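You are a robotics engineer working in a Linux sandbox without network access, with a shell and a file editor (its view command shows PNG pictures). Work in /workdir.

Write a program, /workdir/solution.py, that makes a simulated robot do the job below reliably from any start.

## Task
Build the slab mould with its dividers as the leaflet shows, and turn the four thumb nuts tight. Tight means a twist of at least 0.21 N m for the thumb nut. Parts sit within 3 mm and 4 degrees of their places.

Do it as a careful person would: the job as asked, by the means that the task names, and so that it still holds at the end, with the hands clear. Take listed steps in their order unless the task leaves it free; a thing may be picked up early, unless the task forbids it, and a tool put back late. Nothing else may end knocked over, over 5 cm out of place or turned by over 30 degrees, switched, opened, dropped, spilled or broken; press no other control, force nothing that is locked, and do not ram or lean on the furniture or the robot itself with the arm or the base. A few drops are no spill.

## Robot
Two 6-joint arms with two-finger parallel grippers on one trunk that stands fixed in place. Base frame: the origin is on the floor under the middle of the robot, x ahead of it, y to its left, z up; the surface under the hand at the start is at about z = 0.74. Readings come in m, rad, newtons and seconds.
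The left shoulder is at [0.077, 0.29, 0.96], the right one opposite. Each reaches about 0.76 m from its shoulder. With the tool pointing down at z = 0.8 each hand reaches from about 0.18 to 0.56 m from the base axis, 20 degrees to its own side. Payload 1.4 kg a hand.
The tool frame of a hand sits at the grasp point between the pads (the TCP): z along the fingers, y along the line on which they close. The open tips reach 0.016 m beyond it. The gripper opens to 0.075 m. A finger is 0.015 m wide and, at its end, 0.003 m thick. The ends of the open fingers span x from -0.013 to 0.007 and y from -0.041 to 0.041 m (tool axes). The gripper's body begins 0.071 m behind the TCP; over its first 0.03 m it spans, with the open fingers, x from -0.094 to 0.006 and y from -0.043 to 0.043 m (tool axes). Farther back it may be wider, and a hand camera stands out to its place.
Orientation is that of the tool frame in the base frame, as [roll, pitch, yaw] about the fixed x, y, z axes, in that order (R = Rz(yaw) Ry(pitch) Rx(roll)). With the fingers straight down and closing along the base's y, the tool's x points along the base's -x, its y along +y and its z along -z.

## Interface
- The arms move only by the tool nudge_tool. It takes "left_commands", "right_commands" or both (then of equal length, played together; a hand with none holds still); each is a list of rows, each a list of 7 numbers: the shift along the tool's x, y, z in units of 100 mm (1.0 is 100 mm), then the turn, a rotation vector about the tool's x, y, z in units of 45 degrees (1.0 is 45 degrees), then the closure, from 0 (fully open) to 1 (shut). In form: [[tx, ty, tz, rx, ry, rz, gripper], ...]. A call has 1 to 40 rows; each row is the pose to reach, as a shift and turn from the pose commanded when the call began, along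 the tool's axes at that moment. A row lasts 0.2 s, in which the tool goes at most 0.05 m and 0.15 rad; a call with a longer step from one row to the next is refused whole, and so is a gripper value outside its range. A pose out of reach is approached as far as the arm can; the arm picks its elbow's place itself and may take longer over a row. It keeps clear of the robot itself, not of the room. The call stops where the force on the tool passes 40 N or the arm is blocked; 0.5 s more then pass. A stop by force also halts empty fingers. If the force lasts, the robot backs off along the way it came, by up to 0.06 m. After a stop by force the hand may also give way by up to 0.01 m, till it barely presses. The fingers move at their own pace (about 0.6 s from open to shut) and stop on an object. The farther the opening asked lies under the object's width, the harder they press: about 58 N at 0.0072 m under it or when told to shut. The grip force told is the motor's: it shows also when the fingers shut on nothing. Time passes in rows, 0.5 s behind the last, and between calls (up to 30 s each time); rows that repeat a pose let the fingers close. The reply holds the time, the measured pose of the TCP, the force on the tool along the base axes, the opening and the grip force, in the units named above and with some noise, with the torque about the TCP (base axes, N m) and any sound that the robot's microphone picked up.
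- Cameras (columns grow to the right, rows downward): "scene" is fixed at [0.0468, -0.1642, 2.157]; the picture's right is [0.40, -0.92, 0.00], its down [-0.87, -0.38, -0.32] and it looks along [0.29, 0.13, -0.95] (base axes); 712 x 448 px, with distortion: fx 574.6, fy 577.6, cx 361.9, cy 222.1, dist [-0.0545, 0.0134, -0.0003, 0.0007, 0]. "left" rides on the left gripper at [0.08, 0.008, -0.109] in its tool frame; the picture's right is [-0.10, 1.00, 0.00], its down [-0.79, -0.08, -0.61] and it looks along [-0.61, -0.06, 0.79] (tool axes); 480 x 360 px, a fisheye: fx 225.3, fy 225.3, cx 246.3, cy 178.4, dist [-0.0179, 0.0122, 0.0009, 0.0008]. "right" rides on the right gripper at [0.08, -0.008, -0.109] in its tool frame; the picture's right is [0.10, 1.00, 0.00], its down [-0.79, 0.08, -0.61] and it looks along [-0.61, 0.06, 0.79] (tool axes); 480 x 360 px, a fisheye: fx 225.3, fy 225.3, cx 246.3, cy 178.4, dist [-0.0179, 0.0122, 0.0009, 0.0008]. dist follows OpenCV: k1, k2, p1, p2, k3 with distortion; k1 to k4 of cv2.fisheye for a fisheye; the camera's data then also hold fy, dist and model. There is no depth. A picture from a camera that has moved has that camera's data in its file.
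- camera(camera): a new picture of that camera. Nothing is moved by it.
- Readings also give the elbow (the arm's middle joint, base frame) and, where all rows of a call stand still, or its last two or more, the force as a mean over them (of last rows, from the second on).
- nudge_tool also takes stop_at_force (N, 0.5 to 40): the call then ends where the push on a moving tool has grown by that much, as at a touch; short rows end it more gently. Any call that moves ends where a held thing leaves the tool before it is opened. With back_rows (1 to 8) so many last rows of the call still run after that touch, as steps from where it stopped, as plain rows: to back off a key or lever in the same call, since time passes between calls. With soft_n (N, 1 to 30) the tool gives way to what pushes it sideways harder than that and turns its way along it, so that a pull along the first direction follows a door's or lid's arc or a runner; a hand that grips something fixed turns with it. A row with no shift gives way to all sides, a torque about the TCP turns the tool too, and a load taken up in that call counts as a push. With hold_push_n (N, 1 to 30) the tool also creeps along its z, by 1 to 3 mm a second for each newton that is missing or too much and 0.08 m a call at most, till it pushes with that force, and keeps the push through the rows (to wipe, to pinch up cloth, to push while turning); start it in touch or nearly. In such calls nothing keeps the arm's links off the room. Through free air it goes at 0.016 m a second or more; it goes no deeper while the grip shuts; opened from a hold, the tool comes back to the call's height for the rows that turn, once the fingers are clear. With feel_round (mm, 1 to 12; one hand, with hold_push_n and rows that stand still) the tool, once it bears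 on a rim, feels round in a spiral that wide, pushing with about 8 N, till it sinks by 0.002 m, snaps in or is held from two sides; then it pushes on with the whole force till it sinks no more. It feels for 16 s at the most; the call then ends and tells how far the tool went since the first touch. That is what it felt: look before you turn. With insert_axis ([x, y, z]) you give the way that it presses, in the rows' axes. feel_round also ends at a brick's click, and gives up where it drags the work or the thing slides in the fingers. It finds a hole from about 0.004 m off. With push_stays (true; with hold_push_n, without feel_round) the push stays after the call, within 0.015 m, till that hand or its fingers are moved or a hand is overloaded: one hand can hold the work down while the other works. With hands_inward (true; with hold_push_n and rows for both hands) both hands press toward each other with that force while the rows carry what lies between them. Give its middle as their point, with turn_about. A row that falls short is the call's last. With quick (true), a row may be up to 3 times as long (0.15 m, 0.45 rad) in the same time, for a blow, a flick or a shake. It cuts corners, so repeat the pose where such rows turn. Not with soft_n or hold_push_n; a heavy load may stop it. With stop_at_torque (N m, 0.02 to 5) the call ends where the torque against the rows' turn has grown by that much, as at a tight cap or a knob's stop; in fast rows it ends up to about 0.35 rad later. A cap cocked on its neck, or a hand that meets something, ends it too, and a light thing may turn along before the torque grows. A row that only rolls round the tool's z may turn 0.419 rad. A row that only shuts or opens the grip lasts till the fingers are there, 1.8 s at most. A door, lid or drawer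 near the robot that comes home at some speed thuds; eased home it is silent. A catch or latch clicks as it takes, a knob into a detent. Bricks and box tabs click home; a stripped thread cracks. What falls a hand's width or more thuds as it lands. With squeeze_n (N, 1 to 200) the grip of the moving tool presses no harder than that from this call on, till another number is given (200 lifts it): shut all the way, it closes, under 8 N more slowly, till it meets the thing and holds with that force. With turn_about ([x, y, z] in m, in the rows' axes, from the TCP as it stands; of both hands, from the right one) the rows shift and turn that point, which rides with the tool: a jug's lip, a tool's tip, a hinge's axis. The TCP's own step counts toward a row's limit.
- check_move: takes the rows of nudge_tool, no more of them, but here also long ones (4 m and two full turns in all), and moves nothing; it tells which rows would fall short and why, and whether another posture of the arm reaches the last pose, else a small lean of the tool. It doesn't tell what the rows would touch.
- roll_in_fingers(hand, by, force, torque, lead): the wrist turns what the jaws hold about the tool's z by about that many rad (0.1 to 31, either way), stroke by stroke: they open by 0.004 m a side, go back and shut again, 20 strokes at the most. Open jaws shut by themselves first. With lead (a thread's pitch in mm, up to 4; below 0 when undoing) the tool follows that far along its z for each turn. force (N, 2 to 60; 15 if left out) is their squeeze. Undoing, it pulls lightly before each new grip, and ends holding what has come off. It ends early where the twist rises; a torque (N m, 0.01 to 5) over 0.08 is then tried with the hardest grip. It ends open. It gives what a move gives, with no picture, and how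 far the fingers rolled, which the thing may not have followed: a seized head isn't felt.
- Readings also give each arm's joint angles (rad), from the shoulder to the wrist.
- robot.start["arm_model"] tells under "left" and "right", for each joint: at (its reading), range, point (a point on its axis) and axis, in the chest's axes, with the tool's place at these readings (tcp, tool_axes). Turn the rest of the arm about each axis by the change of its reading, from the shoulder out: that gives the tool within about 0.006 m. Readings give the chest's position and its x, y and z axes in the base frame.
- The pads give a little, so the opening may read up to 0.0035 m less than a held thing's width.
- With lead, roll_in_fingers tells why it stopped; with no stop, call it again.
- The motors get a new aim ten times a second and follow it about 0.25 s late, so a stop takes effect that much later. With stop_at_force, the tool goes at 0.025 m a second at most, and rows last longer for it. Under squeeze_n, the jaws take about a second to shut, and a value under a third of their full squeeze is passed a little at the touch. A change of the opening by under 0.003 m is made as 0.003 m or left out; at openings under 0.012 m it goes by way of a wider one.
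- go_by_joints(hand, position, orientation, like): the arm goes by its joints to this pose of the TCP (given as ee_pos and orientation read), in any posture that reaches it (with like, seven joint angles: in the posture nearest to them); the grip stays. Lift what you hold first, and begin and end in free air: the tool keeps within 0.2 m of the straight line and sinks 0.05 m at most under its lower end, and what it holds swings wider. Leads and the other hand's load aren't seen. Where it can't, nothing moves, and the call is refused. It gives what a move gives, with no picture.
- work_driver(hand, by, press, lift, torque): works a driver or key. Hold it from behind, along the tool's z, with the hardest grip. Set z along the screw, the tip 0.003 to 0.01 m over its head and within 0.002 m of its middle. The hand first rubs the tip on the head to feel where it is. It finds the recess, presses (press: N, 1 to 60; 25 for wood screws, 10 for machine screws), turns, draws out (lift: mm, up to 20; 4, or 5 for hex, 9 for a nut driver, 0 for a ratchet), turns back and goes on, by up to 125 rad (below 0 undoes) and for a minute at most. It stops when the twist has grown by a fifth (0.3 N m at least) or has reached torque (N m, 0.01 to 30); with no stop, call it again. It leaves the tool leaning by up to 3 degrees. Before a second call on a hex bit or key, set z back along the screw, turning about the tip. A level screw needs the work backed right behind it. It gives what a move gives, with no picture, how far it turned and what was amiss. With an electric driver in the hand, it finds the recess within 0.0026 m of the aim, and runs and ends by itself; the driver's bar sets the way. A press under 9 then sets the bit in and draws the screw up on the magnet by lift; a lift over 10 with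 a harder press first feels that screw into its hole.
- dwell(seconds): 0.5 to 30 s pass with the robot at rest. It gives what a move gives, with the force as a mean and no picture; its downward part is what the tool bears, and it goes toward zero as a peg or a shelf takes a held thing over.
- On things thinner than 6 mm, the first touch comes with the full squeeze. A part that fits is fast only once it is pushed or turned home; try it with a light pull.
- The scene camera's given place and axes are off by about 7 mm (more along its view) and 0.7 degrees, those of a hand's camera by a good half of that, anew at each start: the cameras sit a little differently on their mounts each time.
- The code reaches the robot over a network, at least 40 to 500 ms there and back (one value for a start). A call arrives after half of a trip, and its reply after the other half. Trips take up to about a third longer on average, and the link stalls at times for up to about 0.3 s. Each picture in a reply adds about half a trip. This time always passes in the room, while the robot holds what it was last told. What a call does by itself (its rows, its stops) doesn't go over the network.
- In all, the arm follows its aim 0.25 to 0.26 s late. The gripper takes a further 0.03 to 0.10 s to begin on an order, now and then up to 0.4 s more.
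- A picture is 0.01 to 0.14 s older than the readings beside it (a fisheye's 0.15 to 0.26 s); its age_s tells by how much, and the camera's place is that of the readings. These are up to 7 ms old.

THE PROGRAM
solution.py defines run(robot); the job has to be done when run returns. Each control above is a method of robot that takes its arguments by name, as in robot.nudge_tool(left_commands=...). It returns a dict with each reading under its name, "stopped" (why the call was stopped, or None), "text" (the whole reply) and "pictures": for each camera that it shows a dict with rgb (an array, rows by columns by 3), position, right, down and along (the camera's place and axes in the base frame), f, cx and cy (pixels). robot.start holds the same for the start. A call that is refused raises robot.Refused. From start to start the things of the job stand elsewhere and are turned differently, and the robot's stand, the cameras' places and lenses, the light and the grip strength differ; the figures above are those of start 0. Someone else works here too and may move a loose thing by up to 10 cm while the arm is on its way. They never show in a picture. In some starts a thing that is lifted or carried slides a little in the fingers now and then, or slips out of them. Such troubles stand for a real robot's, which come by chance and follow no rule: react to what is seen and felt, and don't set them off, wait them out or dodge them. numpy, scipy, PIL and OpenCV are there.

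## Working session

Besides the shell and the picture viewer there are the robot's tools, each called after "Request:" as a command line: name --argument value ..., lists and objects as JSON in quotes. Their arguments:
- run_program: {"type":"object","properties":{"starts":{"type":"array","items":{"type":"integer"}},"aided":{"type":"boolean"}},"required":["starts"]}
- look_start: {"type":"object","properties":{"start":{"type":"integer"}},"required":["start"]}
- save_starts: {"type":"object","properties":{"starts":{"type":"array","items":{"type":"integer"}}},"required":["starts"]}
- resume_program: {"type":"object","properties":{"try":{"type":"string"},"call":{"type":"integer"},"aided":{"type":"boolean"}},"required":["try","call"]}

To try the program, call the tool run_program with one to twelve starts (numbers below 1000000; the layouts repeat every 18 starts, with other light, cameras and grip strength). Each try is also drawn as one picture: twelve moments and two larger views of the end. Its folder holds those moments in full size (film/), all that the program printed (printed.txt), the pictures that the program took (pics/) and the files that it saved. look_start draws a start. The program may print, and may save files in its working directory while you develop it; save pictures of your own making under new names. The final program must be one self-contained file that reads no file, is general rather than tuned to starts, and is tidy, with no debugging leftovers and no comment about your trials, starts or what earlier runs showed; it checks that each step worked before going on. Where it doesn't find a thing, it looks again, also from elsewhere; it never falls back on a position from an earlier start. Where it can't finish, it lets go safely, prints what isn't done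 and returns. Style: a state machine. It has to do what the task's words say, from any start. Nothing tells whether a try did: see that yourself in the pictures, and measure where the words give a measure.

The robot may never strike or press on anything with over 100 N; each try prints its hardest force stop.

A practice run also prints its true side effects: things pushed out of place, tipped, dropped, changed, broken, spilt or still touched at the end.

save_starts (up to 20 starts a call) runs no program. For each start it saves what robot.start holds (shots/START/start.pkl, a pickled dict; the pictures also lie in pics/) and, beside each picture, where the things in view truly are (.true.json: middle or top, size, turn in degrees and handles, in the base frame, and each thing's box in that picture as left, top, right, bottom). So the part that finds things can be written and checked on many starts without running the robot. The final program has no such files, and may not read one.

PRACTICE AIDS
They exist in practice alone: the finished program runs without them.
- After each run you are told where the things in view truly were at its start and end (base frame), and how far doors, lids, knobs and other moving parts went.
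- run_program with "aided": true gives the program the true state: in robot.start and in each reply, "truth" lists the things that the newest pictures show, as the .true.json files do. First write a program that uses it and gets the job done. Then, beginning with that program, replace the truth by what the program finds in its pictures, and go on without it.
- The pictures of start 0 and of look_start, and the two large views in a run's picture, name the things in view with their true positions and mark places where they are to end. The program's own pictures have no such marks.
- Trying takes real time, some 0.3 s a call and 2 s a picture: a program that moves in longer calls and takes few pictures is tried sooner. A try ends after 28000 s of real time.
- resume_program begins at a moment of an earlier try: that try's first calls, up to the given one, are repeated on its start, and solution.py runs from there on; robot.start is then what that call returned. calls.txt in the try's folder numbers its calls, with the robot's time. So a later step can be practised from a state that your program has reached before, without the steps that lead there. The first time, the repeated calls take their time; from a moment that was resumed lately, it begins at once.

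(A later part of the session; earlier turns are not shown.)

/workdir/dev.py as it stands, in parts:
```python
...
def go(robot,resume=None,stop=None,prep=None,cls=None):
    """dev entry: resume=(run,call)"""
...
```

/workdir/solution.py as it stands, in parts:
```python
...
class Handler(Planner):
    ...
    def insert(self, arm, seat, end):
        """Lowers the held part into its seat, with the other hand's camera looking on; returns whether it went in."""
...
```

View /workdir/runs/022_start116/film.png

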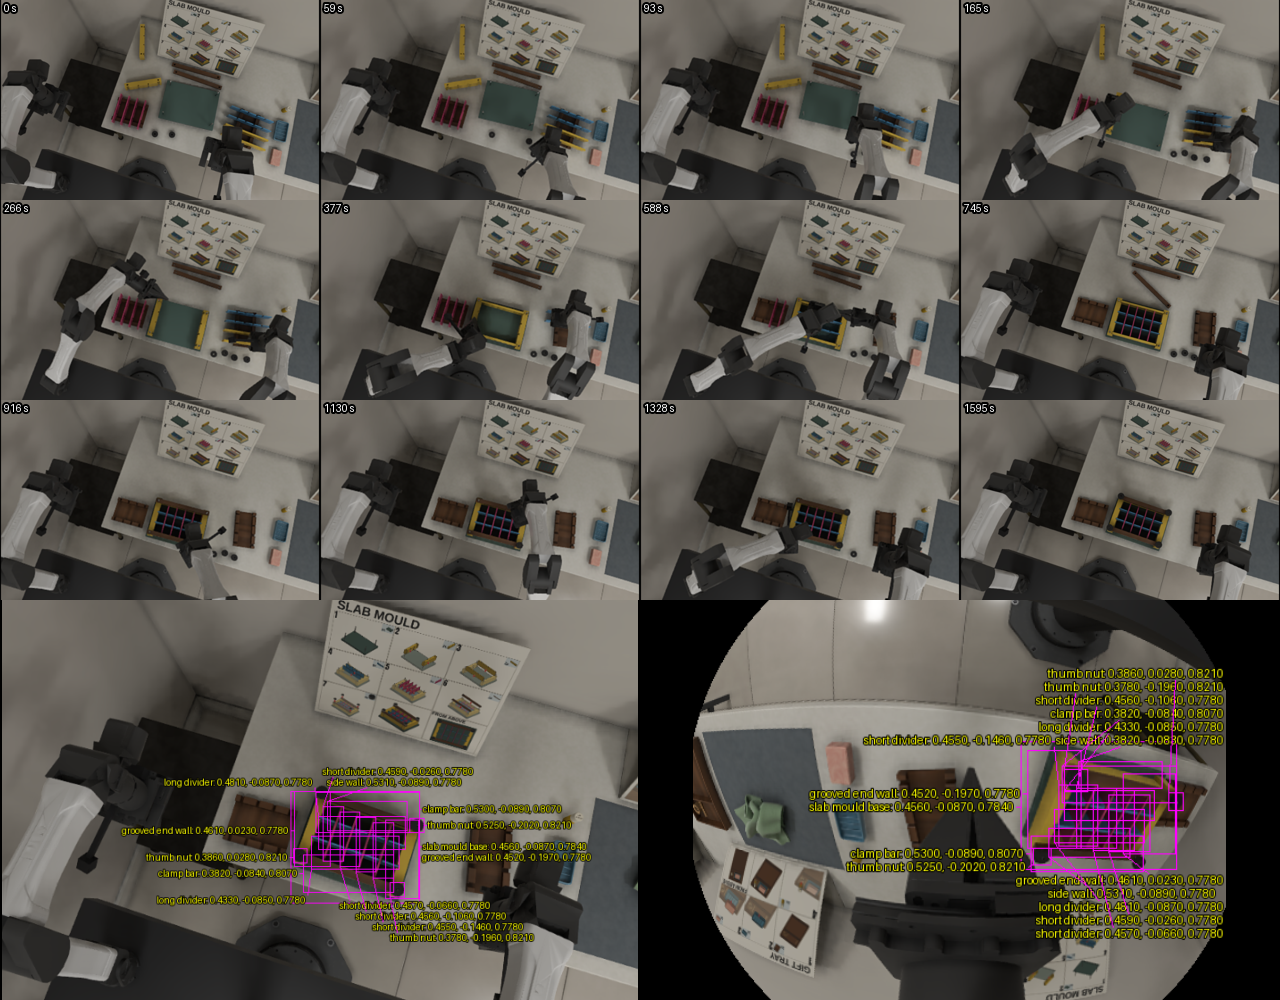

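```bash
cd /workdir; cat mont.py; ls runs/022_start116/pics | grep png | tail -42 | tr '\n' ' '; echo; sed -n '740,902p' runs/022_start116/calls.txt | awk '{printf "%s:%s%s ",$1,$2,($4=="camera"?"C":"")}'
```

```text
import sys,cv2,numpy as np
def mont(ims,cols,out=None):
    h=max(i.shape[0] for i in ims); w=max(i.shape[1] for i in ims)
    rows=(len(ims)+cols-1)//cols
    M=np.zeros((rows*h,cols*w,3),np.uint8)
    for k,i in enumerate(ims):
        M[(k//cols)*h:(k//cols)*h+i.shape[0],(k%cols)*w:(k%cols)*w+i.shape[1]]=i
    if out: cv2.imwrite(out,M)
    return M
if __name__=='__main__':
    out,cols,scale=sys.argv[1],int(sys.argv[2]),float(sys.argv[3])
    ims=[]
    for f in sys.argv[4:]:
        i=cv2.imread(f); i=cv2.resize(i,None,fx=scale,fy=scale,interpolation=cv2.INTER_CUBIC if scale>1 else cv2.INTER_AREA)
        cv2.putText(i,f[-28:],(3,12),0,0.4,(0,255,255),1); ims.append(i)
    mont(ims,cols,out)
599_right.png 601_right.png 605_right.png 607_right.png 609_right.png 615_left.png 616_right.png 620_right.png 622_right.png 687_right.png 689_right.png 693_right.png 695_right.png 698_right.png 705_left.png 706_right.png 709_right.png 711_right.png 777_right.png 779_right.png 783_right.png 785_right.png 788_right.png 795_left.png 796_right.png 800_left.png 802_left.png 866_right.png 868_right.png 872_right.png 875_right.png 878_right.png 886_left.png 887_right.png 890_left.png 892_left.png 899_left.png 905_right.png 924_left.png 926_left.png 938_left.png 944_right.png 
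740:1250.2C 741:1250.4C 742:1256.3 743:1260.2 744:1260.3C 745:1262.0 746:1262.1C 747:1263.8 748:1266.6 749:1271.0 750:1272.0 751:1276.7 752:1279.5 753:1284.5 754:1285.5 755:1290.1 756:1292.9 757:1298.8 758:1299.8 759:1304.4 760:1307.2 761:1313.5 762:1314.5 763:1319.1 764:1322.3 765:1327.7 766:1328.7 767:1333.3 768:1336.2 769:1340.8 770:1341.8 771:1346.4 772:1349.2 773:1354.7 774:1355.7 775:1360.3 776:1363.1 777:1369.0 778:1370.0 779:1374.6 780:1377.4 781:1382.8 782:1383.8 783:1388.5 784:1391.3 785:1393.5 786:1394.5 787:1396.7 788:1399.4 789:1400.4 790:1401.8 791:1403.2 792:1404.6 793:1406.0 794:1407.5 795:1408.9 796:1410.3 797:1411.7 798:1413.1 799:1414.5 800:1416.0 801:1417.4 802:1418.8 803:1420.2 804:1421.4 805:1422.5 806:1423.9 807:1428.2 808:1428.3C 809:1430.3 810:1430.5C 811:1432.8 812:1433.8 813:1436.1 814:1436.2C 815:1440.2 816:1444.1 817:1444.2C 818:1445.5 819:1446.3 820:1446.5C 821:1447.7 822:1448.5 823:1449.3 824:1451.1 825:1451.9 826:1453.0 827:1454.2 828:1454.3C 829:1454.5C 830:1459.6 831:1466.0 832:1466.1C 833:1469.6 834:1469.7C 835:1471.5 836:1472.4 837:1473.4 838:1476.0 839:1482.2 840:1482.3C 841:1484.1 842:1484.9 843:1486.0 844:1487.5 845:1491.8 846:1491.9C 847:1494.0 848:1495.0 849:1498.6 850:1500.2 851:1502.1 852:1503.1 853:1504.3 854:1505.8 855:1508.0 856:1509.0 857:1510.3 858:1511.8 859:1514.1 860:1515.1 861:1516.4 862:1518.0 863:1524.2 864:1531.0 865:1531.1C 866:1533.0 867:1533.1C 868:1535.8 869:1537.2 870:1538.2 871:1539.5 872:1540.9 873:1542.8 874:1543.9 875:1545.1 876:1546.5 877:1552.7 878:1552.8C 879:1554.4 880:1555.7 881:1557.1 882:1558.4 883:1561.2 884:1561.3C 885:1563.8 886:1564.9 887:1566.1 888:1568.7 889:1570.3 890:1572.8 891:1574.0 892:1575.4 893:1577.0 894:1579.0 895:1580.4 896:1581.8 897:1583.3 898:1585.2 899:1586.5 900:1587.9 901:1589.8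 902:1594.8 
```

View /workdir/runs/022_start112/film.png

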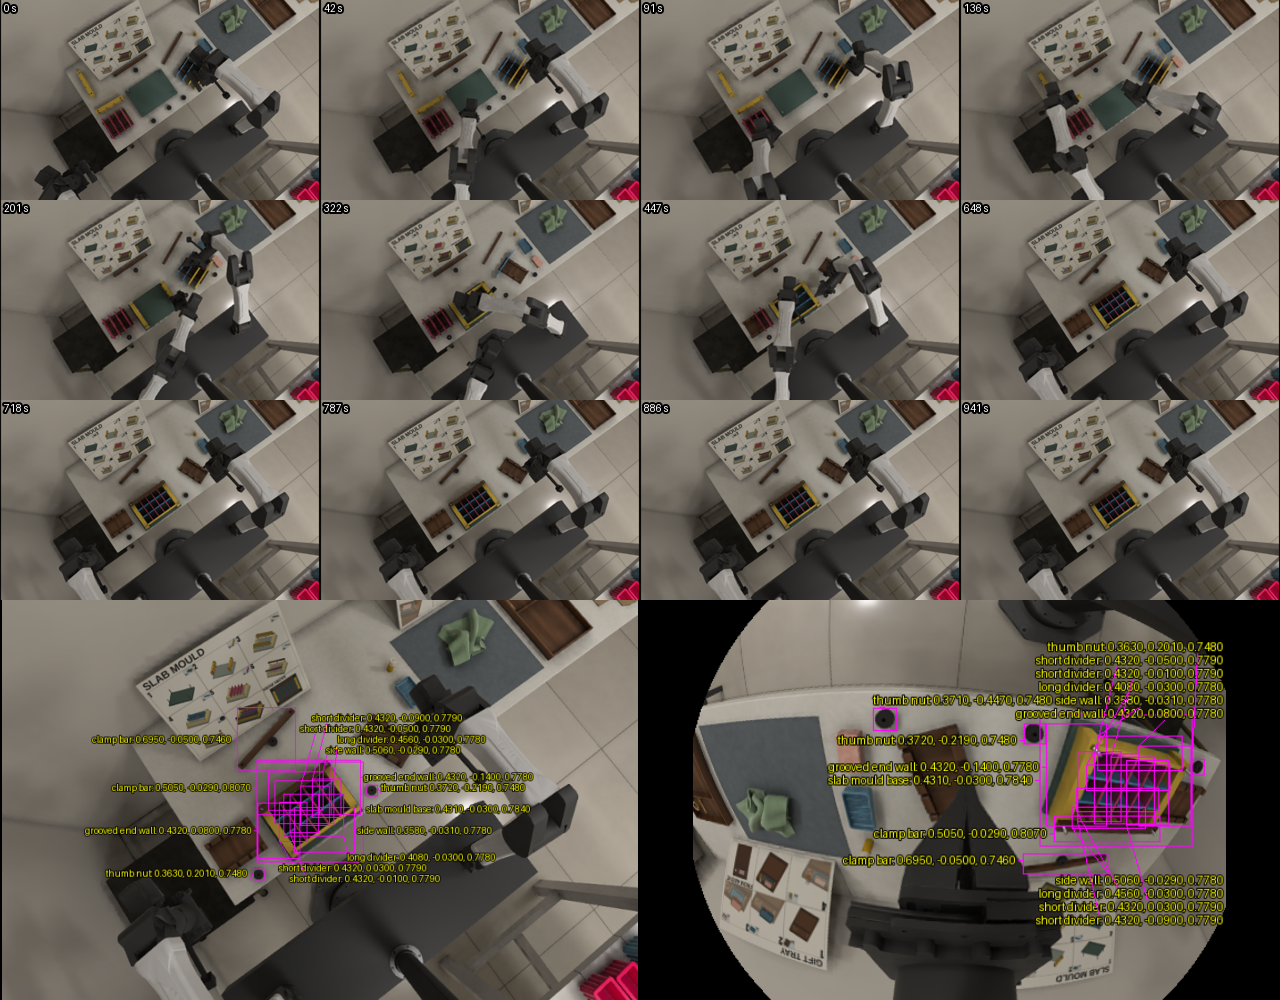

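```bash
cd /workdir; cat > stub.py <<'EOF'
import sys
sys.path.insert(0,'/workdir')
from dev import *
def run(robot):
    go(robot)
EOF
cp stub.py solution.py
```

```text
(no output)
```

Request:
run_program --starts '[109,111,112,116]' --aided true

```text
start 109: the program ran to its end; ended at 973 s after 478 calls; force stops 0; side effects: none; picture: runs/023_start109/film.png
truly, at the start (base frame, m): slab mould base middle [0.542, -0.108, 0.784], turned -89.0 degrees; grooved end wall middle [0.647, 0.099, 0.762], turned 151.0 degrees; side wall middle [0.469, -0.396, 0.768], turned -94.0 degrees; long divider middle [0.559, -0.402, 0.768], turned -94.0 degrees; clamp bar middle [0.679, -0.103, 0.746], turned -96.0 degrees; grooved end wall middle [0.776, 0.193, 0.762], turned -170.0 degrees; side wall middle [0.514, -0.399, 0.768], turned -94.0 degrees; long divider middle [0.604, -0.405, 0.768], turned -94.0 degrees; clamp bar middle [0.728, -0.1, 0.746], turned -90.0 degrees; short divider middle [0.458, 0.2, 0.768], turned 7.0 degrees; short divider middle [0.462, 0.161, 0.768], turned 7.0 degrees; short divider middle [0.467, 0.121, 0.768], turned 7.0 degrees; short divider middle [0.472, 0.081, 0.768], turned 7.0 degrees; thumb nut middle [0.354, 0.22, 0.748], turned 68.0 degrees; thumb nut middle [0.411, -0.114, 0.748], turned -80.0 degrees; thumb nut middle [0.4, -0.046, 0.748], turned -148.0 degrees
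truly, at the end (base frame, m): slab mould base middle [0.42, -0.089, 0.784], turned -89.0 degrees; grooved end wall middle [0.418, 0.02, 0.778], turned 1.0 degrees; side wall middle [0.465, -0.411, 0.768], turned -82.0 degrees; long divider middle [0.553, -0.396, 0.768], turned -84.0 degrees; clamp bar middle [0.679, -0.103, 0.746], turned -96.0 degrees; grooved end wall middle [0.394, -0.117, 0.778], turned 109.0 degrees; side wall middle [0.509, -0.399, 0.768], turned -84.0 degrees; long divider middle [0.598, -0.393, 0.768], turned -84.0 degrees; clamp bar middle [0.728, -0.1, 0.746], turned -90.0 degrees; short divider middle [0.458, 0.2, 0.768], turned 7.0 degrees; short divider middle [0.462, 0.161, 0.768], turned 7.0 degrees; short divider middle [0.467, 0.121, 0.768], turned 7.0 degrees; short divider middle [0.472, 0.081, 0.768], turned 7.0 degrees; thumb nut middle [0.354, 0.22, 0.748], turned 68.0 degrees; thumb nut middle [0.431, -0.285, 0.748], turned -145.0 degrees; thumb nut middle [0.366, -0.276, 0.748], turned 106.0 degrees
pick: the hand has met something
fit: the end wall does not go in
fit: the end wall does not go in
fit: the end wall does not go in
pick: the end wall has slipped out of the right hand
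pick: the end wall is not between the fingers
pick: the end wall is not between the fingers
pick: the end wall is not between the fingers
pick: the end wall is not between the fingers
pick: the end wall is not between the fingers
pick: the end wall is not where it was
pick: the end wall is not where it was
pick: the end wall is not where it was
find: the end wall is not in sight
Not done: 1 x end wall not fitted, 2 x side wall not fitted, 2 x long divider not fitted, 4 x short divider not fitted, 2 x clamp bar not fitted, 4 x thumb nut not fitted, 4 x thumb nut not tight

start 111: the program ran to its end; ended at 1522 s after 895 calls; force stops 0; side effects: none; picture: runs/023_start111/film.png
truly, at the start (base frame, m): slab mould base middle [0.5, -0.104, 0.784], turned -91.0 degrees; grooved end wall middle [0.597, 0.134, 0.762], turned -99.0 degrees; side wall middle [0.44, -0.417, 0.768], turned -65.0 degrees; long divider middle [0.521, -0.378, 0.768], turned -65.0 degrees; clamp bar middle [0.63, -0.125, 0.746], turned -94.0 degrees; grooved end wall middle [0.658, 0.155, 0.762], turned 83.0 degrees; side wall middle [0.48, -0.398, 0.768], turned -65.0 degrees; long divider middle [0.562, -0.359, 0.768], turned -65.0 degrees; clamp bar middle [0.678, -0.1, 0.746], turned -90.0 degrees; short divider middle [0.376, 0.2, 0.768], turned 3.0 degrees; short divider middle [0.378, 0.16, 0.768], turned 3.0 degrees; short divider middle [0.38, 0.12, 0.768], turned 3.0 degrees; short divider middle [0.382, 0.08, 0.768], turned 3.0 degrees; thumb nut middle [0.538, 0.197, 0.748], turned -79.0 degrees; thumb nut middle [0.324, -0.212, 0.748], turned 115.0 degrees; thumb nut middle [0.324, -0.071, 0.748], turned 100.0 degrees
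truly, at the end (base frame, m): slab mould base middle [0.383, -0.085, 0.784], turned -92.0 degrees; grooved end wall middle [0.387, 0.024, 0.778], turned -2.0 degrees; side wall middle [0.309, -0.082, 0.778], turned 88.0 degrees; long divider middle [0.359, -0.084, 0.778], turned 88.0 degrees; clamp bar middle [0.457, -0.089, 0.807], turned -92.0 degrees; grooved end wall middle [0.379, -0.195, 0.778], turned 178.0 degrees; side wall middle [0.457, -0.088, 0.778], turned 88.0 degrees; long divider middle [0.407, -0.086, 0.778], turned 88.0 degrees; clamp bar middle [0.309, -0.082, 0.807], turned -92.0 degrees; short divider middle [0.385, -0.025, 0.778], turned -2.0 degrees; short divider middle [0.384, -0.065, 0.778], turned -2.0 degrees; short divider middle [0.382, -0.105, 0.778], turned -2.0 degrees; short divider middle [0.381, -0.145, 0.778], turned -2.0 degrees; thumb nut middle [0.461, 0.024, 0.821], turned 175.0 degrees; thumb nut middle [0.305, -0.195, 0.821], turned 105.0 degrees; thumb nut middle [0.453, -0.2, 0.821], turned 8.0 degrees
The mould is built and its four thumb nuts are tight.

start 112: the program ran to its end; ended at 941 s after 578 calls; force stops 0; side effects: none; picture: runs/023_start112/film.png
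truly, at the start (base frame, m): slab mould base middle [0.508, -0.059, 0.784], turned -91.0 degrees; grooved end wall middle [0.585, 0.187, 0.762], turned -94.0 degrees; side wall middle [0.408, -0.376, 0.768], turned -69.0 degrees; long divider middle [0.492, -0.345, 0.768], turned -69.0 degrees; clamp bar middle [0.669, -0.335, 0.746], turned -64.0 degrees; grooved end wall middle [0.776, 0.237, 0.762], turned 177.0 degrees; side wall middle [0.45, -0.361, 0.768], turned -69.0 degrees; long divider middle [0.534, -0.329, 0.768], turned -69.0 degrees; clamp bar middle [0.728, -0.05, 0.746], turned -90.0 degrees; short divider middle [0.471, 0.27, 0.768], turned -1.0 degrees; short divider middle [0.47, 0.23, 0.768], turned -1.0 degrees; short divider middle [0.469, 0.19, 0.768], turned -1.0 degrees; short divider middle [0.468, 0.15, 0.768], turned -1.0 degrees; thumb nut middle [0.369, -0.091, 0.748], turned -23.0 degrees; thumb nut middle [0.36, 0.03, 0.748], turned 46.0 degrees; thumb nut middle [0.368, -0.199, 0.748], turned 166.0 degrees
truly, at the end (base frame, m): slab mould base middle [0.431, -0.028, 0.784], turned -89.0 degrees; grooved end wall middle [0.429, 0.082, 0.778], turned 1.0 degrees; side wall middle [0.357, -0.029, 0.778], turned 91.0 degrees; long divider middle [0.408, -0.028, 0.778], turned 91.0 degrees; clamp bar middle [0.505, -0.026, 0.807], turned 91.0 degrees; grooved end wall middle [0.433, -0.138, 0.778], turned -179.0 degrees; side wall middle [0.506, -0.026, 0.778], turned 91.0 degrees; long divider middle [0.456, -0.028, 0.778], turned 91.0 degrees; clamp bar middle [0.696, -0.05, 0.746], turned -77.0 degrees; short divider middle [0.431, 0.032, 0.779], turned 1.0 degrees; short divider middle [0.431, -0.008, 0.779], turned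 1.0 degrees; short divider middle [0.432, -0.048, 0.779], turned 1.0 degrees; short divider middle [0.433, -0.088, 0.779], turned 1.0 degrees; thumb nut middle [0.373, -0.439, 0.748], turned 62.0 degrees; thumb nut middle [0.362, 0.2, 0.748], turned -33.0 degrees; thumb nut middle [0.371, -0.218, 0.748], turned 131.0 degrees
plan: no hand can take the clamp bar
plan: no hand can take the clamp bar
plan: no hand can take the clamp bar
plan: no hand can take the clamp bar
plan: no hand can take the clamp bar
plan: no hand can take the clamp bar
plan: no hand can take the clamp bar
plan: no hand can take the clamp bar
plan: no hand can take the clamp bar
plan: no hand can take the clamp bar
plan: no hand can take the clamp bar
plan: no hand can take the clamp bar
plan: no hand can take the clamp bar
Not done: 1 x clamp bar not fitted, 4 x thumb nut not fitted, 4 x thumb nut not tight

start 116: the program ran to its end; ended at 2586 s after 1354 calls; force stops 0; side effects: none; picture: runs/023_start116/film.png
truly, at the start (base frame, m): slab mould base middle [0.551, -0.114, 0.784], turned -87.0 degrees; grooved end wall middle [0.582, 0.127, 0.762], turned -64.0 degrees; side wall middle [0.452, -0.392, 0.768], turned -95.0 degrees; long divider middle [0.542, -0.4, 0.768], turned -95.0 degrees; clamp bar middle [0.686, -0.119, 0.746], turned -93.0 degrees; grooved end wall middle [0.792, 0.201, 0.762], turned 17.0 degrees; side wall middle [0.497, -0.396, 0.768], turned -95.0 degrees; long divider middle [0.587, -0.404, 0.768], turned -95.0 degrees; clamp bar middle [0.728, -0.1, 0.746], turned -90.0 degrees; short divider middle [0.432, 0.206, 0.768], turned 2.0 degrees; short divider middle [0.433, 0.166, 0.768], turned 2.0 degrees; short divider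 middle [0.434, 0.126, 0.768], turned 2.0 degrees; short divider middle [0.435, 0.086, 0.768], turned 2.0 degrees; thumb nut middle [0.413, -0.247, 0.748], turned -173.0 degrees; thumb nut middle [0.392, -0.074, 0.748], turned -67.0 degrees; thumb nut middle [0.382, -0.33, 0.748], turned -67.0 degrees
truly, at the end (base frame, m): slab mould base middle [0.428, -0.33, 0.8], turned -156.0 degrees; grooved end wall middle [0.529, -0.286, 0.795], turned -67.0 degrees; side wall middle [0.4, -0.262, 0.792], turned 23.0 degrees; long divider middle [0.418, -0.308, 0.793], turned -156.0 degrees; clamp bar middle [0.458, -0.397, 0.824], turned -156.0 degrees; grooved end wall middle [0.328, -0.374, 0.793], turned 114.0 degrees; side wall middle [0.459, -0.398, 0.795], turned 24.0 degrees; long divider middle [0.437, -0.352, 0.794], turned 24.0 degrees; clamp bar middle [0.399, -0.261, 0.821], turned -156.0 degrees; short divider middle [0.483, -0.306, 0.794], turned -66.0 degrees; short divider middle [0.446, -0.322, 0.794], turned -66.0 degrees; short divider middle [0.41, -0.338, 0.794], turned -66.0 degrees; short divider middle [0.373, -0.354, 0.793], turned -67.0 degrees; thumb nut middle [0.426, -0.257, 0.748], turned -129.0 degrees; thumb nut middle [0.501, -0.216, 0.836], turned 100.0 degrees; thumb nut middle [0.354, -0.442, 0.837], turned -103.0 degrees
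put_down: the thumb nut has slipped out of the right hand
pick: the thumb nut is not where it was
put_down: the end wall has slipped out of the left hand
pick: the end wall is not where it was
pick: the end wall is not between the fingers
pick: the end wall is not between the fingers
pick: the end wall is not between the fingers
pick: the end wall is not between the fingers
pick: the end wall is not between the fingers
pick: the end wall is not between the fingers
pick: the end wall is not between the fingers
pick: the end wall is not between the fingers
pick: the end wall is not where it was
fit: the side wall does not go in
pick: the short divider is not where it was
find: the base is not in sight
find: the base is not in sight
find: the base is not in sight
find: the base is not in sight
find: the base is not in sight
find: the base is not in sight
find: the base is not in sight
find: the base is not in sight
find: the base is not in sight
find: the base is not in sight
find: the base is not in sight
find: the base is not in sight
Not done: 1 x short divider not fitted, 1 x thumb nut not fitted, 1 x thumb nut not tight
```

```bash
cd /workdir; cat lg.sh; cat ft.py; cat tt.py; grep -n -E "==|TROUBLE|grasp|threaded|gripped|lowered" runs/023_start109/log.txt | cut -c1-170 | sed -n '20,110p'
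```

```text
# usage: lg.sh RUN [tail]   compact log
grep -v "candidate\|  locate\|  base \|fingers\|viewpoint\|  miss \|] fit \|== choose\|== arrange\|  in hand" /workdir/runs/$1/log.txt | cut -c1-${3:-230} | tail -n ${2:-40}
# usage: ft.py RUN call... : montage of the fits overlays
import sys,glob,cv2,numpy as np
from mont import mont
run=sys.argv[1]; ims=[]
for c in sys.argv[2:]:
    f=sorted(glob.glob(f'/workdir/runs/{run}/fits/{int(c):04d}_*.jpg'))[0]; ims.append(cv2.imread(f))
w=max(i.shape[1] for i in ims)
if w<800: im=mont(ims,2)
else: im=np.vstack([np.pad(i,((0,0),(0,w-i.shape[1]),(0,0))) for i in ims])
cv2.imwrite('/workdir/v/a.png',im)
# usage: tt.py RUN name from to : truth of things by name, and arm readings
import sys
from dev import *
run,name,a,b=sys.argv[1],sys.argv[2],int(sys.argv[3]),int(sys.argv[4])
R=records(run)
for i in range(a,min(b+1,len(R))):
    n,kw,r=R[i]
    s=f'{i} {n[:5]} '
    if n=='camera':
        c=kw['camera']; s+=c+' '
        if c!='scene': s+=str(np.round(r['pictures'][c]['position'],4))
    else:
        for h in SIDES:
            if h+'_commands' in kw: s+=f"{h} n={len(kw[h+'_commands'])} t={r['t']} {r[h+'_ee_pos']} F{r[h+'_wrist_force']} w{r[h+'_gripper_width']} q{np.round(backward(frame((0.06,0.3*SIDES[h],0.96)),read_pose(r,h)),2)} "
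    s+=' '.join(f"{t['centre']}/{t['yaw']}/{t['tilt']}" for t in r.get('truth',[]) if name in t['name']) if n=='camera' else ''
    print(s)
158:[47] == carry t 102.9
159:[47] == put_down t 102.9
165:[56] == choose t 117.9
166:[56] == arrange t 117.9
168:[56] == pick t 117.9
169:[56] grasp thumb nut [ 0.404 -0.111  0.74 ] right cost 0.7 along 0 tilt 5 lean 0 to [ 0.424 -0.282  0.74 ] False
176:[63] gripped [26.9]
178:[65] == carry t 134.5
179:[65] == put_down t 134.5
185:[73] == choose t 147.6
186:[73] == arrange t 147.6
194:[84] gripped [5.4, 5.4]
198:[91] == choose t 178.0
199:[91] == arrange t 178.0
204:[97] gripped [7.4]
208:[103] == choose t 200.6
209:[103] == arrange t 200.6
210:[103] == choose t 200.6
211:[103] == plan t 200.6
212:[103] == pick t 200.6
213:[103] grasp end wall [0.636 0.106 0.74 ] left cost 2.5 along -25 tilt 30 lean 0 to [ 0.456 -0.047  0.756] False
217:[109] gripped [22.7]
219:[111] == carry t 218.4
220:[111] == put_down t 218.4
225:[119] == choose t 231.5
226:[119] == plan t 231.5
227:[119] == pick t 231.5
228:[119] grasp end wall [ 0.458 -0.048  0.756] right cost 1.0 along 2 tilt 20 lean 0 to [0.41  0.023 0.756] True
233:[127] gripped [22.7]
235:[129] == carry t 254.1
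236:[129] == fit t 254.1
245:[140] threaded 0.6 [ 0.3  0.1  0.6 -0.1  0.1 -0.2] [1.4 1.5 0. ] [-0.2, 0.2, -0.7]
246:[142] lowered 0.4 [ 0.5  0.8  0.4  0.1 -0.3 -0.2] [ 0.6  1.1 -1.4] [0.3, 0.0, 1.9]
247:[145] == check t 285.3
250:[147] == choose t 285.3
251:[147] == plan t 285.3
252:[147] == pick t 285.3
253:[147] grasp end wall [0.765 0.201 0.74 ] left cost 6.0 along 56 tilt 50 lean 0 to [ 0.432 -0.096  0.756] False
257:[153] gripped [22.7]
259:[155] == carry t 303.0
260:[155] == put_down t 303.0
265:[164] == choose t 321.6
266:[164] == plan t 321.6
267:[164] == pick t 321.6
268:[164] grasp end wall [ 0.432 -0.099  0.756] right cost 0.8 along -1 tilt 5 lean 0 to [ 0.415 -0.196  0.756] True
273:[172] gripped [22.7]
275:[174] == carry t 342.6
276:[174] == fit t 342.6
285:[184] threaded 8.9 [-0.  -0.1  8.9 -0.   0.1 -0.1] [0. 0. 0.] [-1.2, -0.6, -0.7]
295:[196] threaded 8.6 [-1.2  0.2  8.6 -0.  -0.1 -0. ] [0. 0. 0.] [-1.8, -1.1, -1.2]
304:[208] threaded 9.1 [ 0.6 -0.2  9.1 -0.   0.  -0.1] [0. 0. 0.] [-1.7, -0.7, -1.9]
305:[210] TROUBLE fit the end wall does not go in 
306:[210] == recover t 400.6
307:[213] == choose t 411.6
308:[213] == carry t 411.6
309:[213] == put_down t 411.6
314:[221] == choose t 425.4
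315:[221] == plan t 425.4
316:[221] == pick t 425.4
317:[221] grasp end wall [ 0.374 -0.409  0.74 ] right cost 1.1 along -1 tilt 10 lean 0 to [ 0.415 -0.196  0.756] True
321:[227] gripped [22.7]
323:[229] == carry t 437.4
324:[229] == fit t 437.4
335:[238] threaded 9.1 [-0.1  0.6  9.1  0.1 -0.1  0.2] [0. 0. 0.] [-1.3, -0.6, 0.5]
347:[250] threaded 8.7 [ 0.4 -0.   8.7  0.2 -0.2  0.1] [0. 0. 0.] [1.2, 0.4, 2.4]
360:[260] threaded 9.2 [-0.3  0.5  9.2  0.2 -0.1  0.1] [0. 0. 0.] [-0.2, 1.0, -0.4]
361:[262] TROUBLE fit the end wall does not go in 
362:[262] == recover t 488.2
363:[265] == choose t 498.4
364:[265] == carry t 498.4
365:[265] == put_down t 498.4
371:[274] == choose t 511.4
372:[274] == plan t 511.4
373:[274] == pick t 511.4
374:[274] grasp end wall [ 0.423 -0.108  0.757] right cost 0.8 along 6 tilt 10 lean 0 to [ 0.415 -0.196  0.756] True
378:[280] gripped [22.7]
380:[282] == carry t 523.7
381:[282] == fit t 523.7
391:[293] threaded 8.7 [ 0.4  0.3  8.7  0.1 -0.2 -0.3] [0. 0. 0.] [-0.8, -1.1, -1.1]
401:[305] threaded 9.0 [-0.  -0.3  9.   0.3 -0.1 -0.1] [0. 0. 0.] [-0.8, 0.7, 1.0]
410:[316] threaded 8.8 [-0.3 -0.5  8.8  0.1 -0.2  0.1] [0. 0. 0.] [1.7, 0.5, 3.2]
411:[318] TROUBLE fit the end wall does not go in 
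412:[318] == recover t 574.9
413:[321] == choose t 584.5
414:[321] == carry t 584.5
415:[321] == put_down t 584.5
420:[329] == choose t 599.0
421:[329] == plan t 599.0
422:[329] == pick t 599.0
423:[329] grasp end wall [ 0.385 -0.124  0.757] right cost 0.8 along 6 tilt 15 lean 0 to [ 0.415 -0.196  0.756] True
427:[335] gripped [22.7]
```

```bash
cd /workdir; export OMP_NUM_THREADS=1 OPENBLAS_NUM_THREADS=1; sed -n '276,305p' runs/023_start109/log.txt | cut -c1-420; python3 tt.py 023_start109 "end wall" 174 198 | cut -c1-260; python3 tt.py 023_start109 "base" 176 182 | grep camer| cut -c1-260
```

```text
[174] == fit t 342.6
[175] viewpoint left 1.08 [-0.57  0.21  1.43  0.56 -0.46  1.51]
[178] fit 4.4 base:0.68/489 rack:0.76/76 long :0.67/63 rack:0.74/27 end w:0.76/201 thumb:0.75/10
[178]     miss [-0.7  0.3  6.7] [0.9 1.1 7.1] [ 1.  0. -3.  3. -2.  7.]
[179]     miss [-0.5  0.2  0.5] [0.6 0.5 1. ] [  1.   8. -12.   9.  -2.   4.]
[182] fit 1.5 base:0.70/488 rack:0.78/76 long :0.63/60 rack:0.68/25 end w:0.76/209 thumb:0.67/10
[182]     miss [1.1 0.3 7. ] [1.2 0.5 7.1] [ 1.  4. -9. 11. -3.  2.]
[183]     miss [-0.3 -0.2  0.3] [0.3 0.5 0.4] [ 2.  4. -8.  9. -3. -1.]
[184] nudge_tool t: 364.0 | left_ee_pos: [0.479, -0.0097, 1.055] | left_orientation: [2.164, 0.321, 0.663] | left_wrist_force: [-0.3, -0.2, 0.3] | left_ft_torque: [-0.02, 0.01, -0.01] | left_gripper_width: 0.0 | left_gripper_force: 40.4 | left_joint angles: [0.571, 0.208, 0.0, 1.674, 0.323, ... .0], [0.0, 1.0, 0.0], [0.0, 0.0, 1.0]] | stopped in row 5 (right hand): the force on the tool changed by as much as was aske
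[184] threaded 8.9 [-0.  -0.1  8.9 -0.   0.1 -0.1] [0. 0. 0.] [-1.2, -0.6, -0.7]
[186] viewpoint left 1.74 [-0.54  0.65  1.8  -0.96 -1.26  1.57]
[189] fit 2.4 rack:0.78/79 long :0.71/63 rack:0.00/3 short:0.65/17 end w:0.78/197 thumb:0.75/10
[189]     miss [ 1.5 -0.2  7. ] [1.6 0.4 7.3] [ 1. -7.  2.  5. -0.  1.]
[190]     miss [-1.1 -1.1  1. ] [1.3 1.5 1.5] [ 2. -7.  5. -4. -1.  7.]
[193] fit 3.0 base:0.80/349 rack:0.76/75 long :0.72/60 rack:0.00/4 end w:0.81/195 thumb:0.67/10
[193]     miss [-0.6 -0.8  7.8] [0.7 1.  7.9] [ 2. -8.  4. -4. -1. 10.]
[194]     miss [ 0.9 -0.1  2.3] [1.  0.1 2.7] [ 2. -4.  8. -8.  1.  9.]
[195]     miss [ 0.   0.1 -0.1] [0.1 0.2 0.5] [ 1. -1.  2. -2.  2.  8.]
[196] nudge_tool t: 381.6 | left_ee_pos: [0.418, -0.0864, 0.9912] | left_orientation: [1.541, -0.082, -0.22] | left_wrist_force: [-0.1, -0.5, 1.3] | left_ft_torque: [0.01, 0.0, -0.04] | left_gripper_width: 0.0 | left_gripper_force: 40.2 | left_joint angles: [0.548, 0.644, 0.0, 2.051, -1.216 ... .0], [0.0, 1.0, 0.0], [0.0, 0.0, 1.0]] | stopped in row 5 (right hand): the force on the tool changed by as much as was aske
[196] threaded 8.6 [-1.2  0.2  8.6 -0.  -0.1 -0. ] [0. 0. 0.] [-1.8, -1.1, -1.2]
[199] viewpoint left 1.65 [-0.53  0.42  1.81 -0.49 -1.12  1.92]
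[202] fit 3.1 base:0.78/400 rack:0.77/78 long :0.65/63 rack:0.00/4 short:0.78/18 end w:0.79/176
[202]     miss [1.3 0.6 7.4] [1.5 0.6 8.3] [-0. -6.  6. -1.  0. -1.]
[203]     miss [-0.3  0.   1.3] [0.3 0.1 1.5] [-1. -2.  5. -3.  2. -2.]
[206] fit 1.8 base:0.79/396 rack:0.79/77 long :0.72/61 rack:0.00/3 end w:0.79/178 thumb:0.67/10
[206]     miss [0.4 0.2 7. ] [0.4 0.2 7. ] [-1. -7. 12. -7.  1. -1.]
[207]     miss [ 0.1 -0.8  0.6] [0.1 0.9 0.6] [  1.  -6.  13. -10.   1.  -0.]
[208] nudge_tool t: 397.9 | left_ee_pos: [0.4295, -0.0725, 1.0259] | left_orientation: [1.648, -0.169, -0.099] | left_wrist_force: [-0.1, -0.1, -0.8] | left_ft_torque: [0.01, 0.01, -0.01] | left_gripper_width: 0.0 | left_gripper_force: 39.8 | left_joint angles: [0.538, 0.415, 0.0, 2.07, -0. ... .0], [0.0, 1.0, 0.0], [0.0, 0.0, 1.0]] | stopped in row 4 (right hand): the force on the tool changed by as much as was aske
[208] threaded 9.1 [ 0.6 -0.2  9.1 -0.   0.  -0.1] [0. 0. 0.] [-1.7, -0.7, -1.9]
[210] TROUBLE fit the end wall does not go in 
174 camer right [ 0.482  -0.1749  0.9643][0.418, 0.02, 0.778]/1.0/0 [0.439, -0.103, 0.843]/115.0/1
175 nudge right n=24 t=349.1 [0.4222, -0.1986, 0.8842] F[-1.4, 0.2, -1.2] w0.0227 q[ 0.26  0.54  1.27  1.26 -0.04  0.25] 
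176 nudge left n=24 t=356.0 [0.4789, -0.0096, 1.0546] F[0.1, 1.1, -0.1] w0.0 q[-0.57  0.21  1.44  0.56 -0.46  1.5 ] 
177 camer right [ 0.3323 -0.2039  0.9858][0.418, 0.02, 0.778]/1.0/0 [0.421, -0.199, 0.868]/1.0/0
178 camer left [0.5027 0.1182 1.0931][0.418, 0.02, 0.778]/1.0/0 [0.421, -0.199, 0.868]/1.0/0
179 nudge right n=1 t=358.6 [0.4227, -0.1986, 0.878] F[-0.6, 0.4, -0.4] w0.0227 q[ 0.26  0.54  1.29  1.23 -0.04  0.26] 
180 nudge right n=1 t=359.6 [0.4242, -0.1985, 0.8767] F[-1.7, -0.4, -2.4] w0.0227 q[ 0.26  0.55  1.28  1.24 -0.04  0.26] 
181 camer right [ 0.3345 -0.2027  0.9789][0.418, 0.02, 0.778]/1.0/0 [0.422, -0.199, 0.86]/1.0/0
182 camer left [0.5028 0.1181 1.0932][0.418, 0.02, 0.778]/1.0/0 [0.422, -0.199, 0.86]/1.0/0
183 nudge right n=1 t=362.2 [0.4228, -0.1989, 0.87] F[-0.1, -0.5, -0.5] w0.0227 q[ 0.26  0.56  1.3   1.22 -0.04  0.26] 
184 nudge right n=7 t=364.0 [0.4231, -0.1987, 0.8676] F[-1.2, -0.6, -0.7] w0.0227 q[ 0.26  0.56  1.3   1.21 -0.04  0.26] 
185 nudge right n=1 t=365.1 [0.4231, -0.1987, 0.8676] F[-2.0, 0.7, -0.1] w0.0227 q[ 0.26  0.56  1.3   1.21 -0.04  0.26] 
186 nudge right n=4 t=366.7 [0.424, -0.1988, 0.8851] F[-0.8, -0.1, -1.1] w0.0227 q[ 0.26  0.55  1.25  1.27 -0.04  0.26] 
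187 nudge left n=21 t=372.4 [0.4177, -0.0862, 0.9909] F[-0.5, 0.7, 1.0] w0.0 q[-0.55  0.64  1.81 -0.98 -1.24  1.56] 
188 camer right [ 0.3349 -0.2029  0.9877][0.418, 0.02, 0.778]/1.0/0 [0.423, -0.199, 0.869]/1.0/0
189 camer left [0.5195 0.0033 1.0013][0.418, 0.02, 0.778]/1.0/0 [0.423, -0.199, 0.869]/1.0/0
190 nudge right n=1 t=375.0 [0.4219, -0.1995, 0.8794] F[1.1, 1.0, -2.3] w0.0227 q[ 0.26  0.55  1.28  1.25 -0.04  0.26] 
191 nudge right n=1 t=376.1 [0.4223, -0.1985, 0.8778] F[-0.3, -0.2, -1.6] w0.0227 q[ 0.26  0.55  1.28  1.24 -0.04  0.26] 
192 camer right [ 0.333  -0.2031  0.9803][0.418, 0.02, 0.778]/1.0/0 [0.421, -0.2, 0.861]/1.0/0
193 camer left [0.5196 0.0033 1.0013][0.418, 0.02, 0.778]/1.0/0 [0.421, -0.2, 0.861]/1.0/0
194 nudge right n=1 t=378.7 [0.4237, -0.1978, 0.8723] F[-0.5, -0.4, -0.7] w0.0227 q[ 0.26  0.55  1.29  1.22 -0.04  0.26] 
195 nudge right n=1 t=379.8 [0.4229, -0.1976, 0.8699] F[-0.4, 0.0, -1.2] w0.0227 q[ 0.26  0.55  1.3   1.21 -0.04  0.26] 
196 nudge right n=7 t=381.6 [0.4217, -0.1975, 0.8676] F[-1.8, -1.1, -1.2] w0.0227 q[ 0.26  0.56  1.31  1.2  -0.04  0.27] 
197 nudge right n=1 t=382.6 [0.4218, -0.1975, 0.8677] F[-0.8, -0.4, -1.1] w0.0227 q[ 0.26  0.56  1.31  1.2  -0.04  0.27] 
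198 nudge right n=4 t=384.3 [0.4231, -0.1975, 0.8853] F[-0.2, 0.2, -1.7] w0.0227 q[ 0.26  0.54  1.26  1.27 -0.04  0.26] 
177 camer right [ 0.3323 -0.2039  0.9858][0.42, -0.089, 0.784]/-89.0/0
178 camer left [0.5027 0.1182 1.0931][0.42, -0.089, 0.784]/-89.0/0
181 camer right [ 0.3345 -0.2027  0.9789][0.42, -0.089, 0.784]/-89.0/0
182 camer left [0.5028 0.1181 1.0932][0.42, -0.089, 0.784]/-89.0/0
```

```bash
cd /workdir; export OMP_NUM_THREADS=1 OPENBLAS_NUM_THREADS=1; sed -n '422,470p' runs/023_start109/log.txt | grep -v "candidate" | cut -c1-220; python3 tt.py 023_start109 "end wall" 329 365 | cut -c1-200
```

```text
[329] == pick t 599.0
[329] grasp end wall [ 0.385 -0.124  0.757] right cost 0.8 along 6 tilt 15 lean 0 to [ 0.415 -0.196  0.756] True
[331] fit 2.3 rack:0.08/8 short:0.75/9 clamp:0.25/3
[333] fit 1.6 rack:0.00/8 short:0.75/9 short:0.58/7
[334]     miss [1.  0.6 0.4] [1.  0.6 0.4] [-1.  1. -0.  3.  6. -3.]
[335] gripped [22.7]
[336] nudge_tool t: 611.0 | left_ee_pos: [0.3274, 0.324, 0.9914] | left_orientation: [3.098, 0.068, 3.101] | left_wrist_force: [0.7, 0.2, 0.0] | left_ft_torque: [-0.01, 0.01, 0.0] | left_gripper_width: 0.0 | left_gripper
[336] TROUBLE pick the end wall has slipped out of the right hand 
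[336] == recover t 611.0
[340] == choose t 620.3
[340] == find t 620.3
[340] viewpoint left 1.97 [-1.05  0.57  1.08  0.9   0.23 -1.32]
[342] fit 1.4 
[343] viewpoint right 2.32 [ 0.43  0.25  1.84  0.73 -0.01  0.11]
[345] fit 0.9 rack:0.17/7 thumb:0.00/7
[347]   locate end wall [ 0.369 -0.119  0.765] [0.1 0.9 0.4] 0.44 169
[347]   locate end wall [ 0.409 -0.106  0.781] [ 0.1 -0.9 -0.4] 0.45 153
[349] fingers left 0.89 [-1.02  0.65  2.66  0.16  0.45  0.34]
[351] fingers left 0.89 [-1.05  0.64  2.69  0.14  0.46  0.34]
[355] fingers right 0.91 [ 0.78  1.05 -1.96 -0.09  0.14 -0.06]
[357] fingers right 0.9 [ 0.76  1.06 -1.91 -0.1   0.15 -0.06]
[360] fit 4.7 rack:0.60/566 long :0.78/560 rack:0.63/582 short:0.80/564
[360]   locate end wall [ 0.412 -0.101  0.771] [ 0.   1.  -0.2] 0.49 540
[360]   locate end wall [ 0.37  -0.115  0.763] [ 0.  -1.   0.2] 0.41 376
[360] == choose t 666.5
[360] == plan t 666.5
[360] == pick t 666.5
[360] grasp end wall [ 0.372 -0.119  0.767] right cost 0.8 along 9 tilt 90 lean 0 to [ 0.372 -0.119  0.827] True
[362] fit 2.4 rack:0.00/6 short:0.78/27 short:0.54/13 short:0.00/7 end w:0.44/118 clamp:0.25/3
[364] fit 0.8 short:0.58/7 end w:0.69/85 end w:0.46/99
[365]     miss [ 0.6 -0.3  0.5] [0.6 0.4 0.6] [ 0.  5. -1. -3.  5. -3.]
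[367] gripped [22.7]
[367] TROUBLE pick the end wall is not between the fingers 
[367] == recover t 694.4
[372] == choose t 707.0
[372] == plan t 707.0
[372] == pick t 707.0
[372] grasp end wall [ 0.369 -0.12   0.768] right cost 0.6 along -1 tilt 90 lean 0 to [ 0.369 -0.12   0.828] True
[374] fit 5.0 rack:0.00/6 short:0.17/7 end w:0.43/131 clamp:0.50/6
[376] fit 4.8 rack:0.42/10 short:0.00/2 end w:0.68/65 end w:0.40/124
[377]     miss [-0.1  0.3 -0.1] [0.2 0.4 0.2] [ 0.  6. -7.  3.  0.  1.]
[379] gripped [22.7]
[379] TROUBLE pick the end wall is not between the fingers 
329 camer right [ 0.4236 -0.2028  0.9279][0.418, 0.02, 0.778]/1.0/0 [0.391, -0.124, 0.778]/108.0/0
330 nudge right n=7 t=602.1 [0.3905, -0.1205, 0.8365] F[-2.0, -0.6, -0.5] w0.0445 q[ 0.51  0.5   1.52  1.08  0.24 -1.36] 
331 camer right [ 0.4281 -0.2166  0.9231][0.418, 0.02, 0.778]/1.0/0 [0.391, -0.124, 0.778]/108.0/0
332 nudge right n=3 t=604.5 [0.3912, -0.1207, 0.8223] F[-0.7, 0.4, 1.1] w0.0445 q[ 0.5   0.52  1.55  1.02  0.24 -1.36] 
333 camer right [ 0.4283 -0.2171  0.9087][0.418, 0.02, 0.778]/1.0/0 [0.391, -0.124, 0.778]/108.0/0
334 nudge right n=4 t=607.4 [0.3914, -0.1198, 0.7955] F[-0.3, -0.3, 0.6] w0.0445 q[ 0.5   0.58  1.57  0.94  0.24 -1.36] 
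335 nudge right n=1 t=608.8 [0.3909, -0.1193, 0.7956] F[-0.2, 0.0, 2.2] w0.0227 q[ 0.5   0.58  1.57  0.95  0.24 -1.36] 
336 nudge right n=7 t=611.0 [0.3913, -0.1199, 0.8626] F[1.1, 0.2, -0.5] w0.0 q[ 0.5   0.47  1.45  1.18  0.24 -1.36] 
337 nudge left n=2 t=612.2 [0.3209, 0.3224, 0.9943] F[-0.1, 0.6, 0.1] w0.0 q[0.04 0.06 1.45 1.55 0.04 0.08] right n=2 t=612.2 [0.3913, -0.12, 0.8622] F[0.2, 0.2, -0.2] w0.0 q[ 0.5   0.47  1.45  1.18  
338 nudge left n=3 t=613.7 [0.3256, 0.326, 0.9925] F[-1.4, 0.2, 0.1] w0.0 q[0.06 0.08 1.44 1.55 0.04 0.1 ] 
339 nudge right n=4 t=615.4 [0.3913, -0.1203, 0.8873] F[0.1, -0.2, -0.5] w0.0 q[ 0.5   0.44  1.39  1.27  0.24 -1.36] 
340 nudge right n=20 t=620.3 [0.3255, -0.3332, 0.987] F[0.0, 1.3, 0.0] w0.0 q[-0.09  0.15  1.39  1.6  -0.03 -0.08] 
341 nudge left n=18 t=625.1 [0.3203, -0.172, 0.9518] F[-0.9, 1.6, -0.5] w0.0 q[-1.07  0.57  1.07  0.93  0.25 -1.33] 
342 camer left [ 0.199  -0.1598  1.0104][0.418, 0.02, 0.778]/1.0/0 [0.391, -0.118, 0.778]/107.0/0
343 nudge left n=18 t=630.3 [0.3274, 0.3272, 0.9913] F[0.8, -0.3, 0.9] w0.0 q[0.06 0.08 1.44 1.54 0.04 0.09] 
344 nudge right n=14 t=634.1 [0.3646, -0.1582, 0.8471] F[-0.5, -0.5, 0.6] w0.0 q[ 0.43  0.25  1.84  0.74 -0.02  0.11] 
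345 camer right [ 0.2628 -0.2008  0.9264][0.418, 0.02, 0.778]/1.0/0 [0.391, -0.118, 0.778]/107.0/0
346 nudge right n=14 t=638.8 [0.3239, -0.3319, 0.9895] F[-0.8, 1.4, 0.8] w0.0 q[-0.09  0.15  1.39  1.61 -0.03 -0.07] 
347 camer scene [0.418, 0.02, 0.778]/1.0/0 [0.391, -0.118, 0.778]/107.0/0
348 nudge left n=12 t=647.8 [0.3683, 0.0923, 1.01] F[-0.8, 0.0, -0.4] w0.0749 q[-0.66  0.18  1.29  1.28  0.21 -0.26] 
349 camer left [0.2567 0.1334 1.0742][0.418, 0.02, 0.778]/1.0/0 [0.391, -0.118, 0.778]/107.0/0
350 nudge left n=10 t=651.3 [0.4946, 0.2776, 0.9652] F[-0.4, -0.6, 0.6] w0.04 q[-0.12  0.28  1.39  0.91  0.2  -0.03] 
351 camer left [0.3677 0.2777 1.0126][0.418, 0.02, 0.778]/1.0/0 [0.391, -0.118, 0.778]/107.0/0
352 nudge left n=13 t=655.4 [0.3544, 0.3396, 1.0017] F[-0.6, -0.9, -0.8] w0.0 q[ 0.15  0.32  1.14  1.73 -0.07  0.11] 
353 camer left [0.2785 0.3509 1.1127][0.418, 0.02, 0.778]/1.0/0 [0.391, -0.118, 0.778]/107.0/0
354 nudge right n=11 t=659.0 [0.3745, -0.1086, 0.9721] F[0.4, -0.1, 0.7] w0.0749 q[ 0.59  0.09  1.55  1.05 -0.23  0.55] 
355 camer right [ 0.2507 -0.1189  1.0287][0.418, 0.02, 0.778]/1.0/0 [0.391, -0.118, 0.778]/107.0/0
356 nudge right n=10 t=662.4 [0.5019, -0.2755, 0.9613] F[-0.9, -0.5, -0.2] w0.04 q[-0.    0.22  1.52  0.73  0.11  0.15] 
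357 camer right [ 0.37   -0.2827  0.9959][0.418, 0.02, 0.778]/1.0/0 [0.391, -0.118, 0.778]/107.0/0
358 nudge right n=13 t=666.5 [0.3074, -0.3524, 0.9893] F[2.2, 0.8, 0.8] w0.0 q[-0.2   0.09  1.45  1.59  0.01 -0.07] 
359 camer right [ 0.2253 -0.349   1.0974][0.418, 0.02, 0.778]/1.0/0 [0.391, -0.118, 0.778]/107.0/0
360 camer scene [0.418, 0.02, 0.778]/1.0/0 [0.391, -0.118, 0.778]/107.0/0
361 nudge right n=22 t=684.4 [0.397, -0.1052, 0.8179] F[-1.1, -0.2, -0.2] w0.0669 q[ 0.57  0.58  1.47  1.04  0.13 -1.28] 
362 camer right [ 0.4289 -0.1939  0.9143][0.418, 0.02, 0.778]/1.0/0 [0.391, -0.118, 0.778]/107.0/0
363 nudge right n=3 t=686.9 [0.3926, -0.1031, 0.802] F[0.0, 0.0, 0.0] w0.0669 q[ 0.58  0.6   1.52  0.96  0.14 -1.28] 
364 camer right [ 0.425  -0.1926  0.8975][0.418, 0.02, 0.778]/1.0/0 [0.391, -0.118, 0.778]/107.0/0
365 nudge right n=4 t=689.6 [0.3933, -0.1042, 0.7766] F[0.0, -1.0, -0.1] w0.0669 q[ 0.58  0.65  1.55  0.88  0.15 -1.29] 
```

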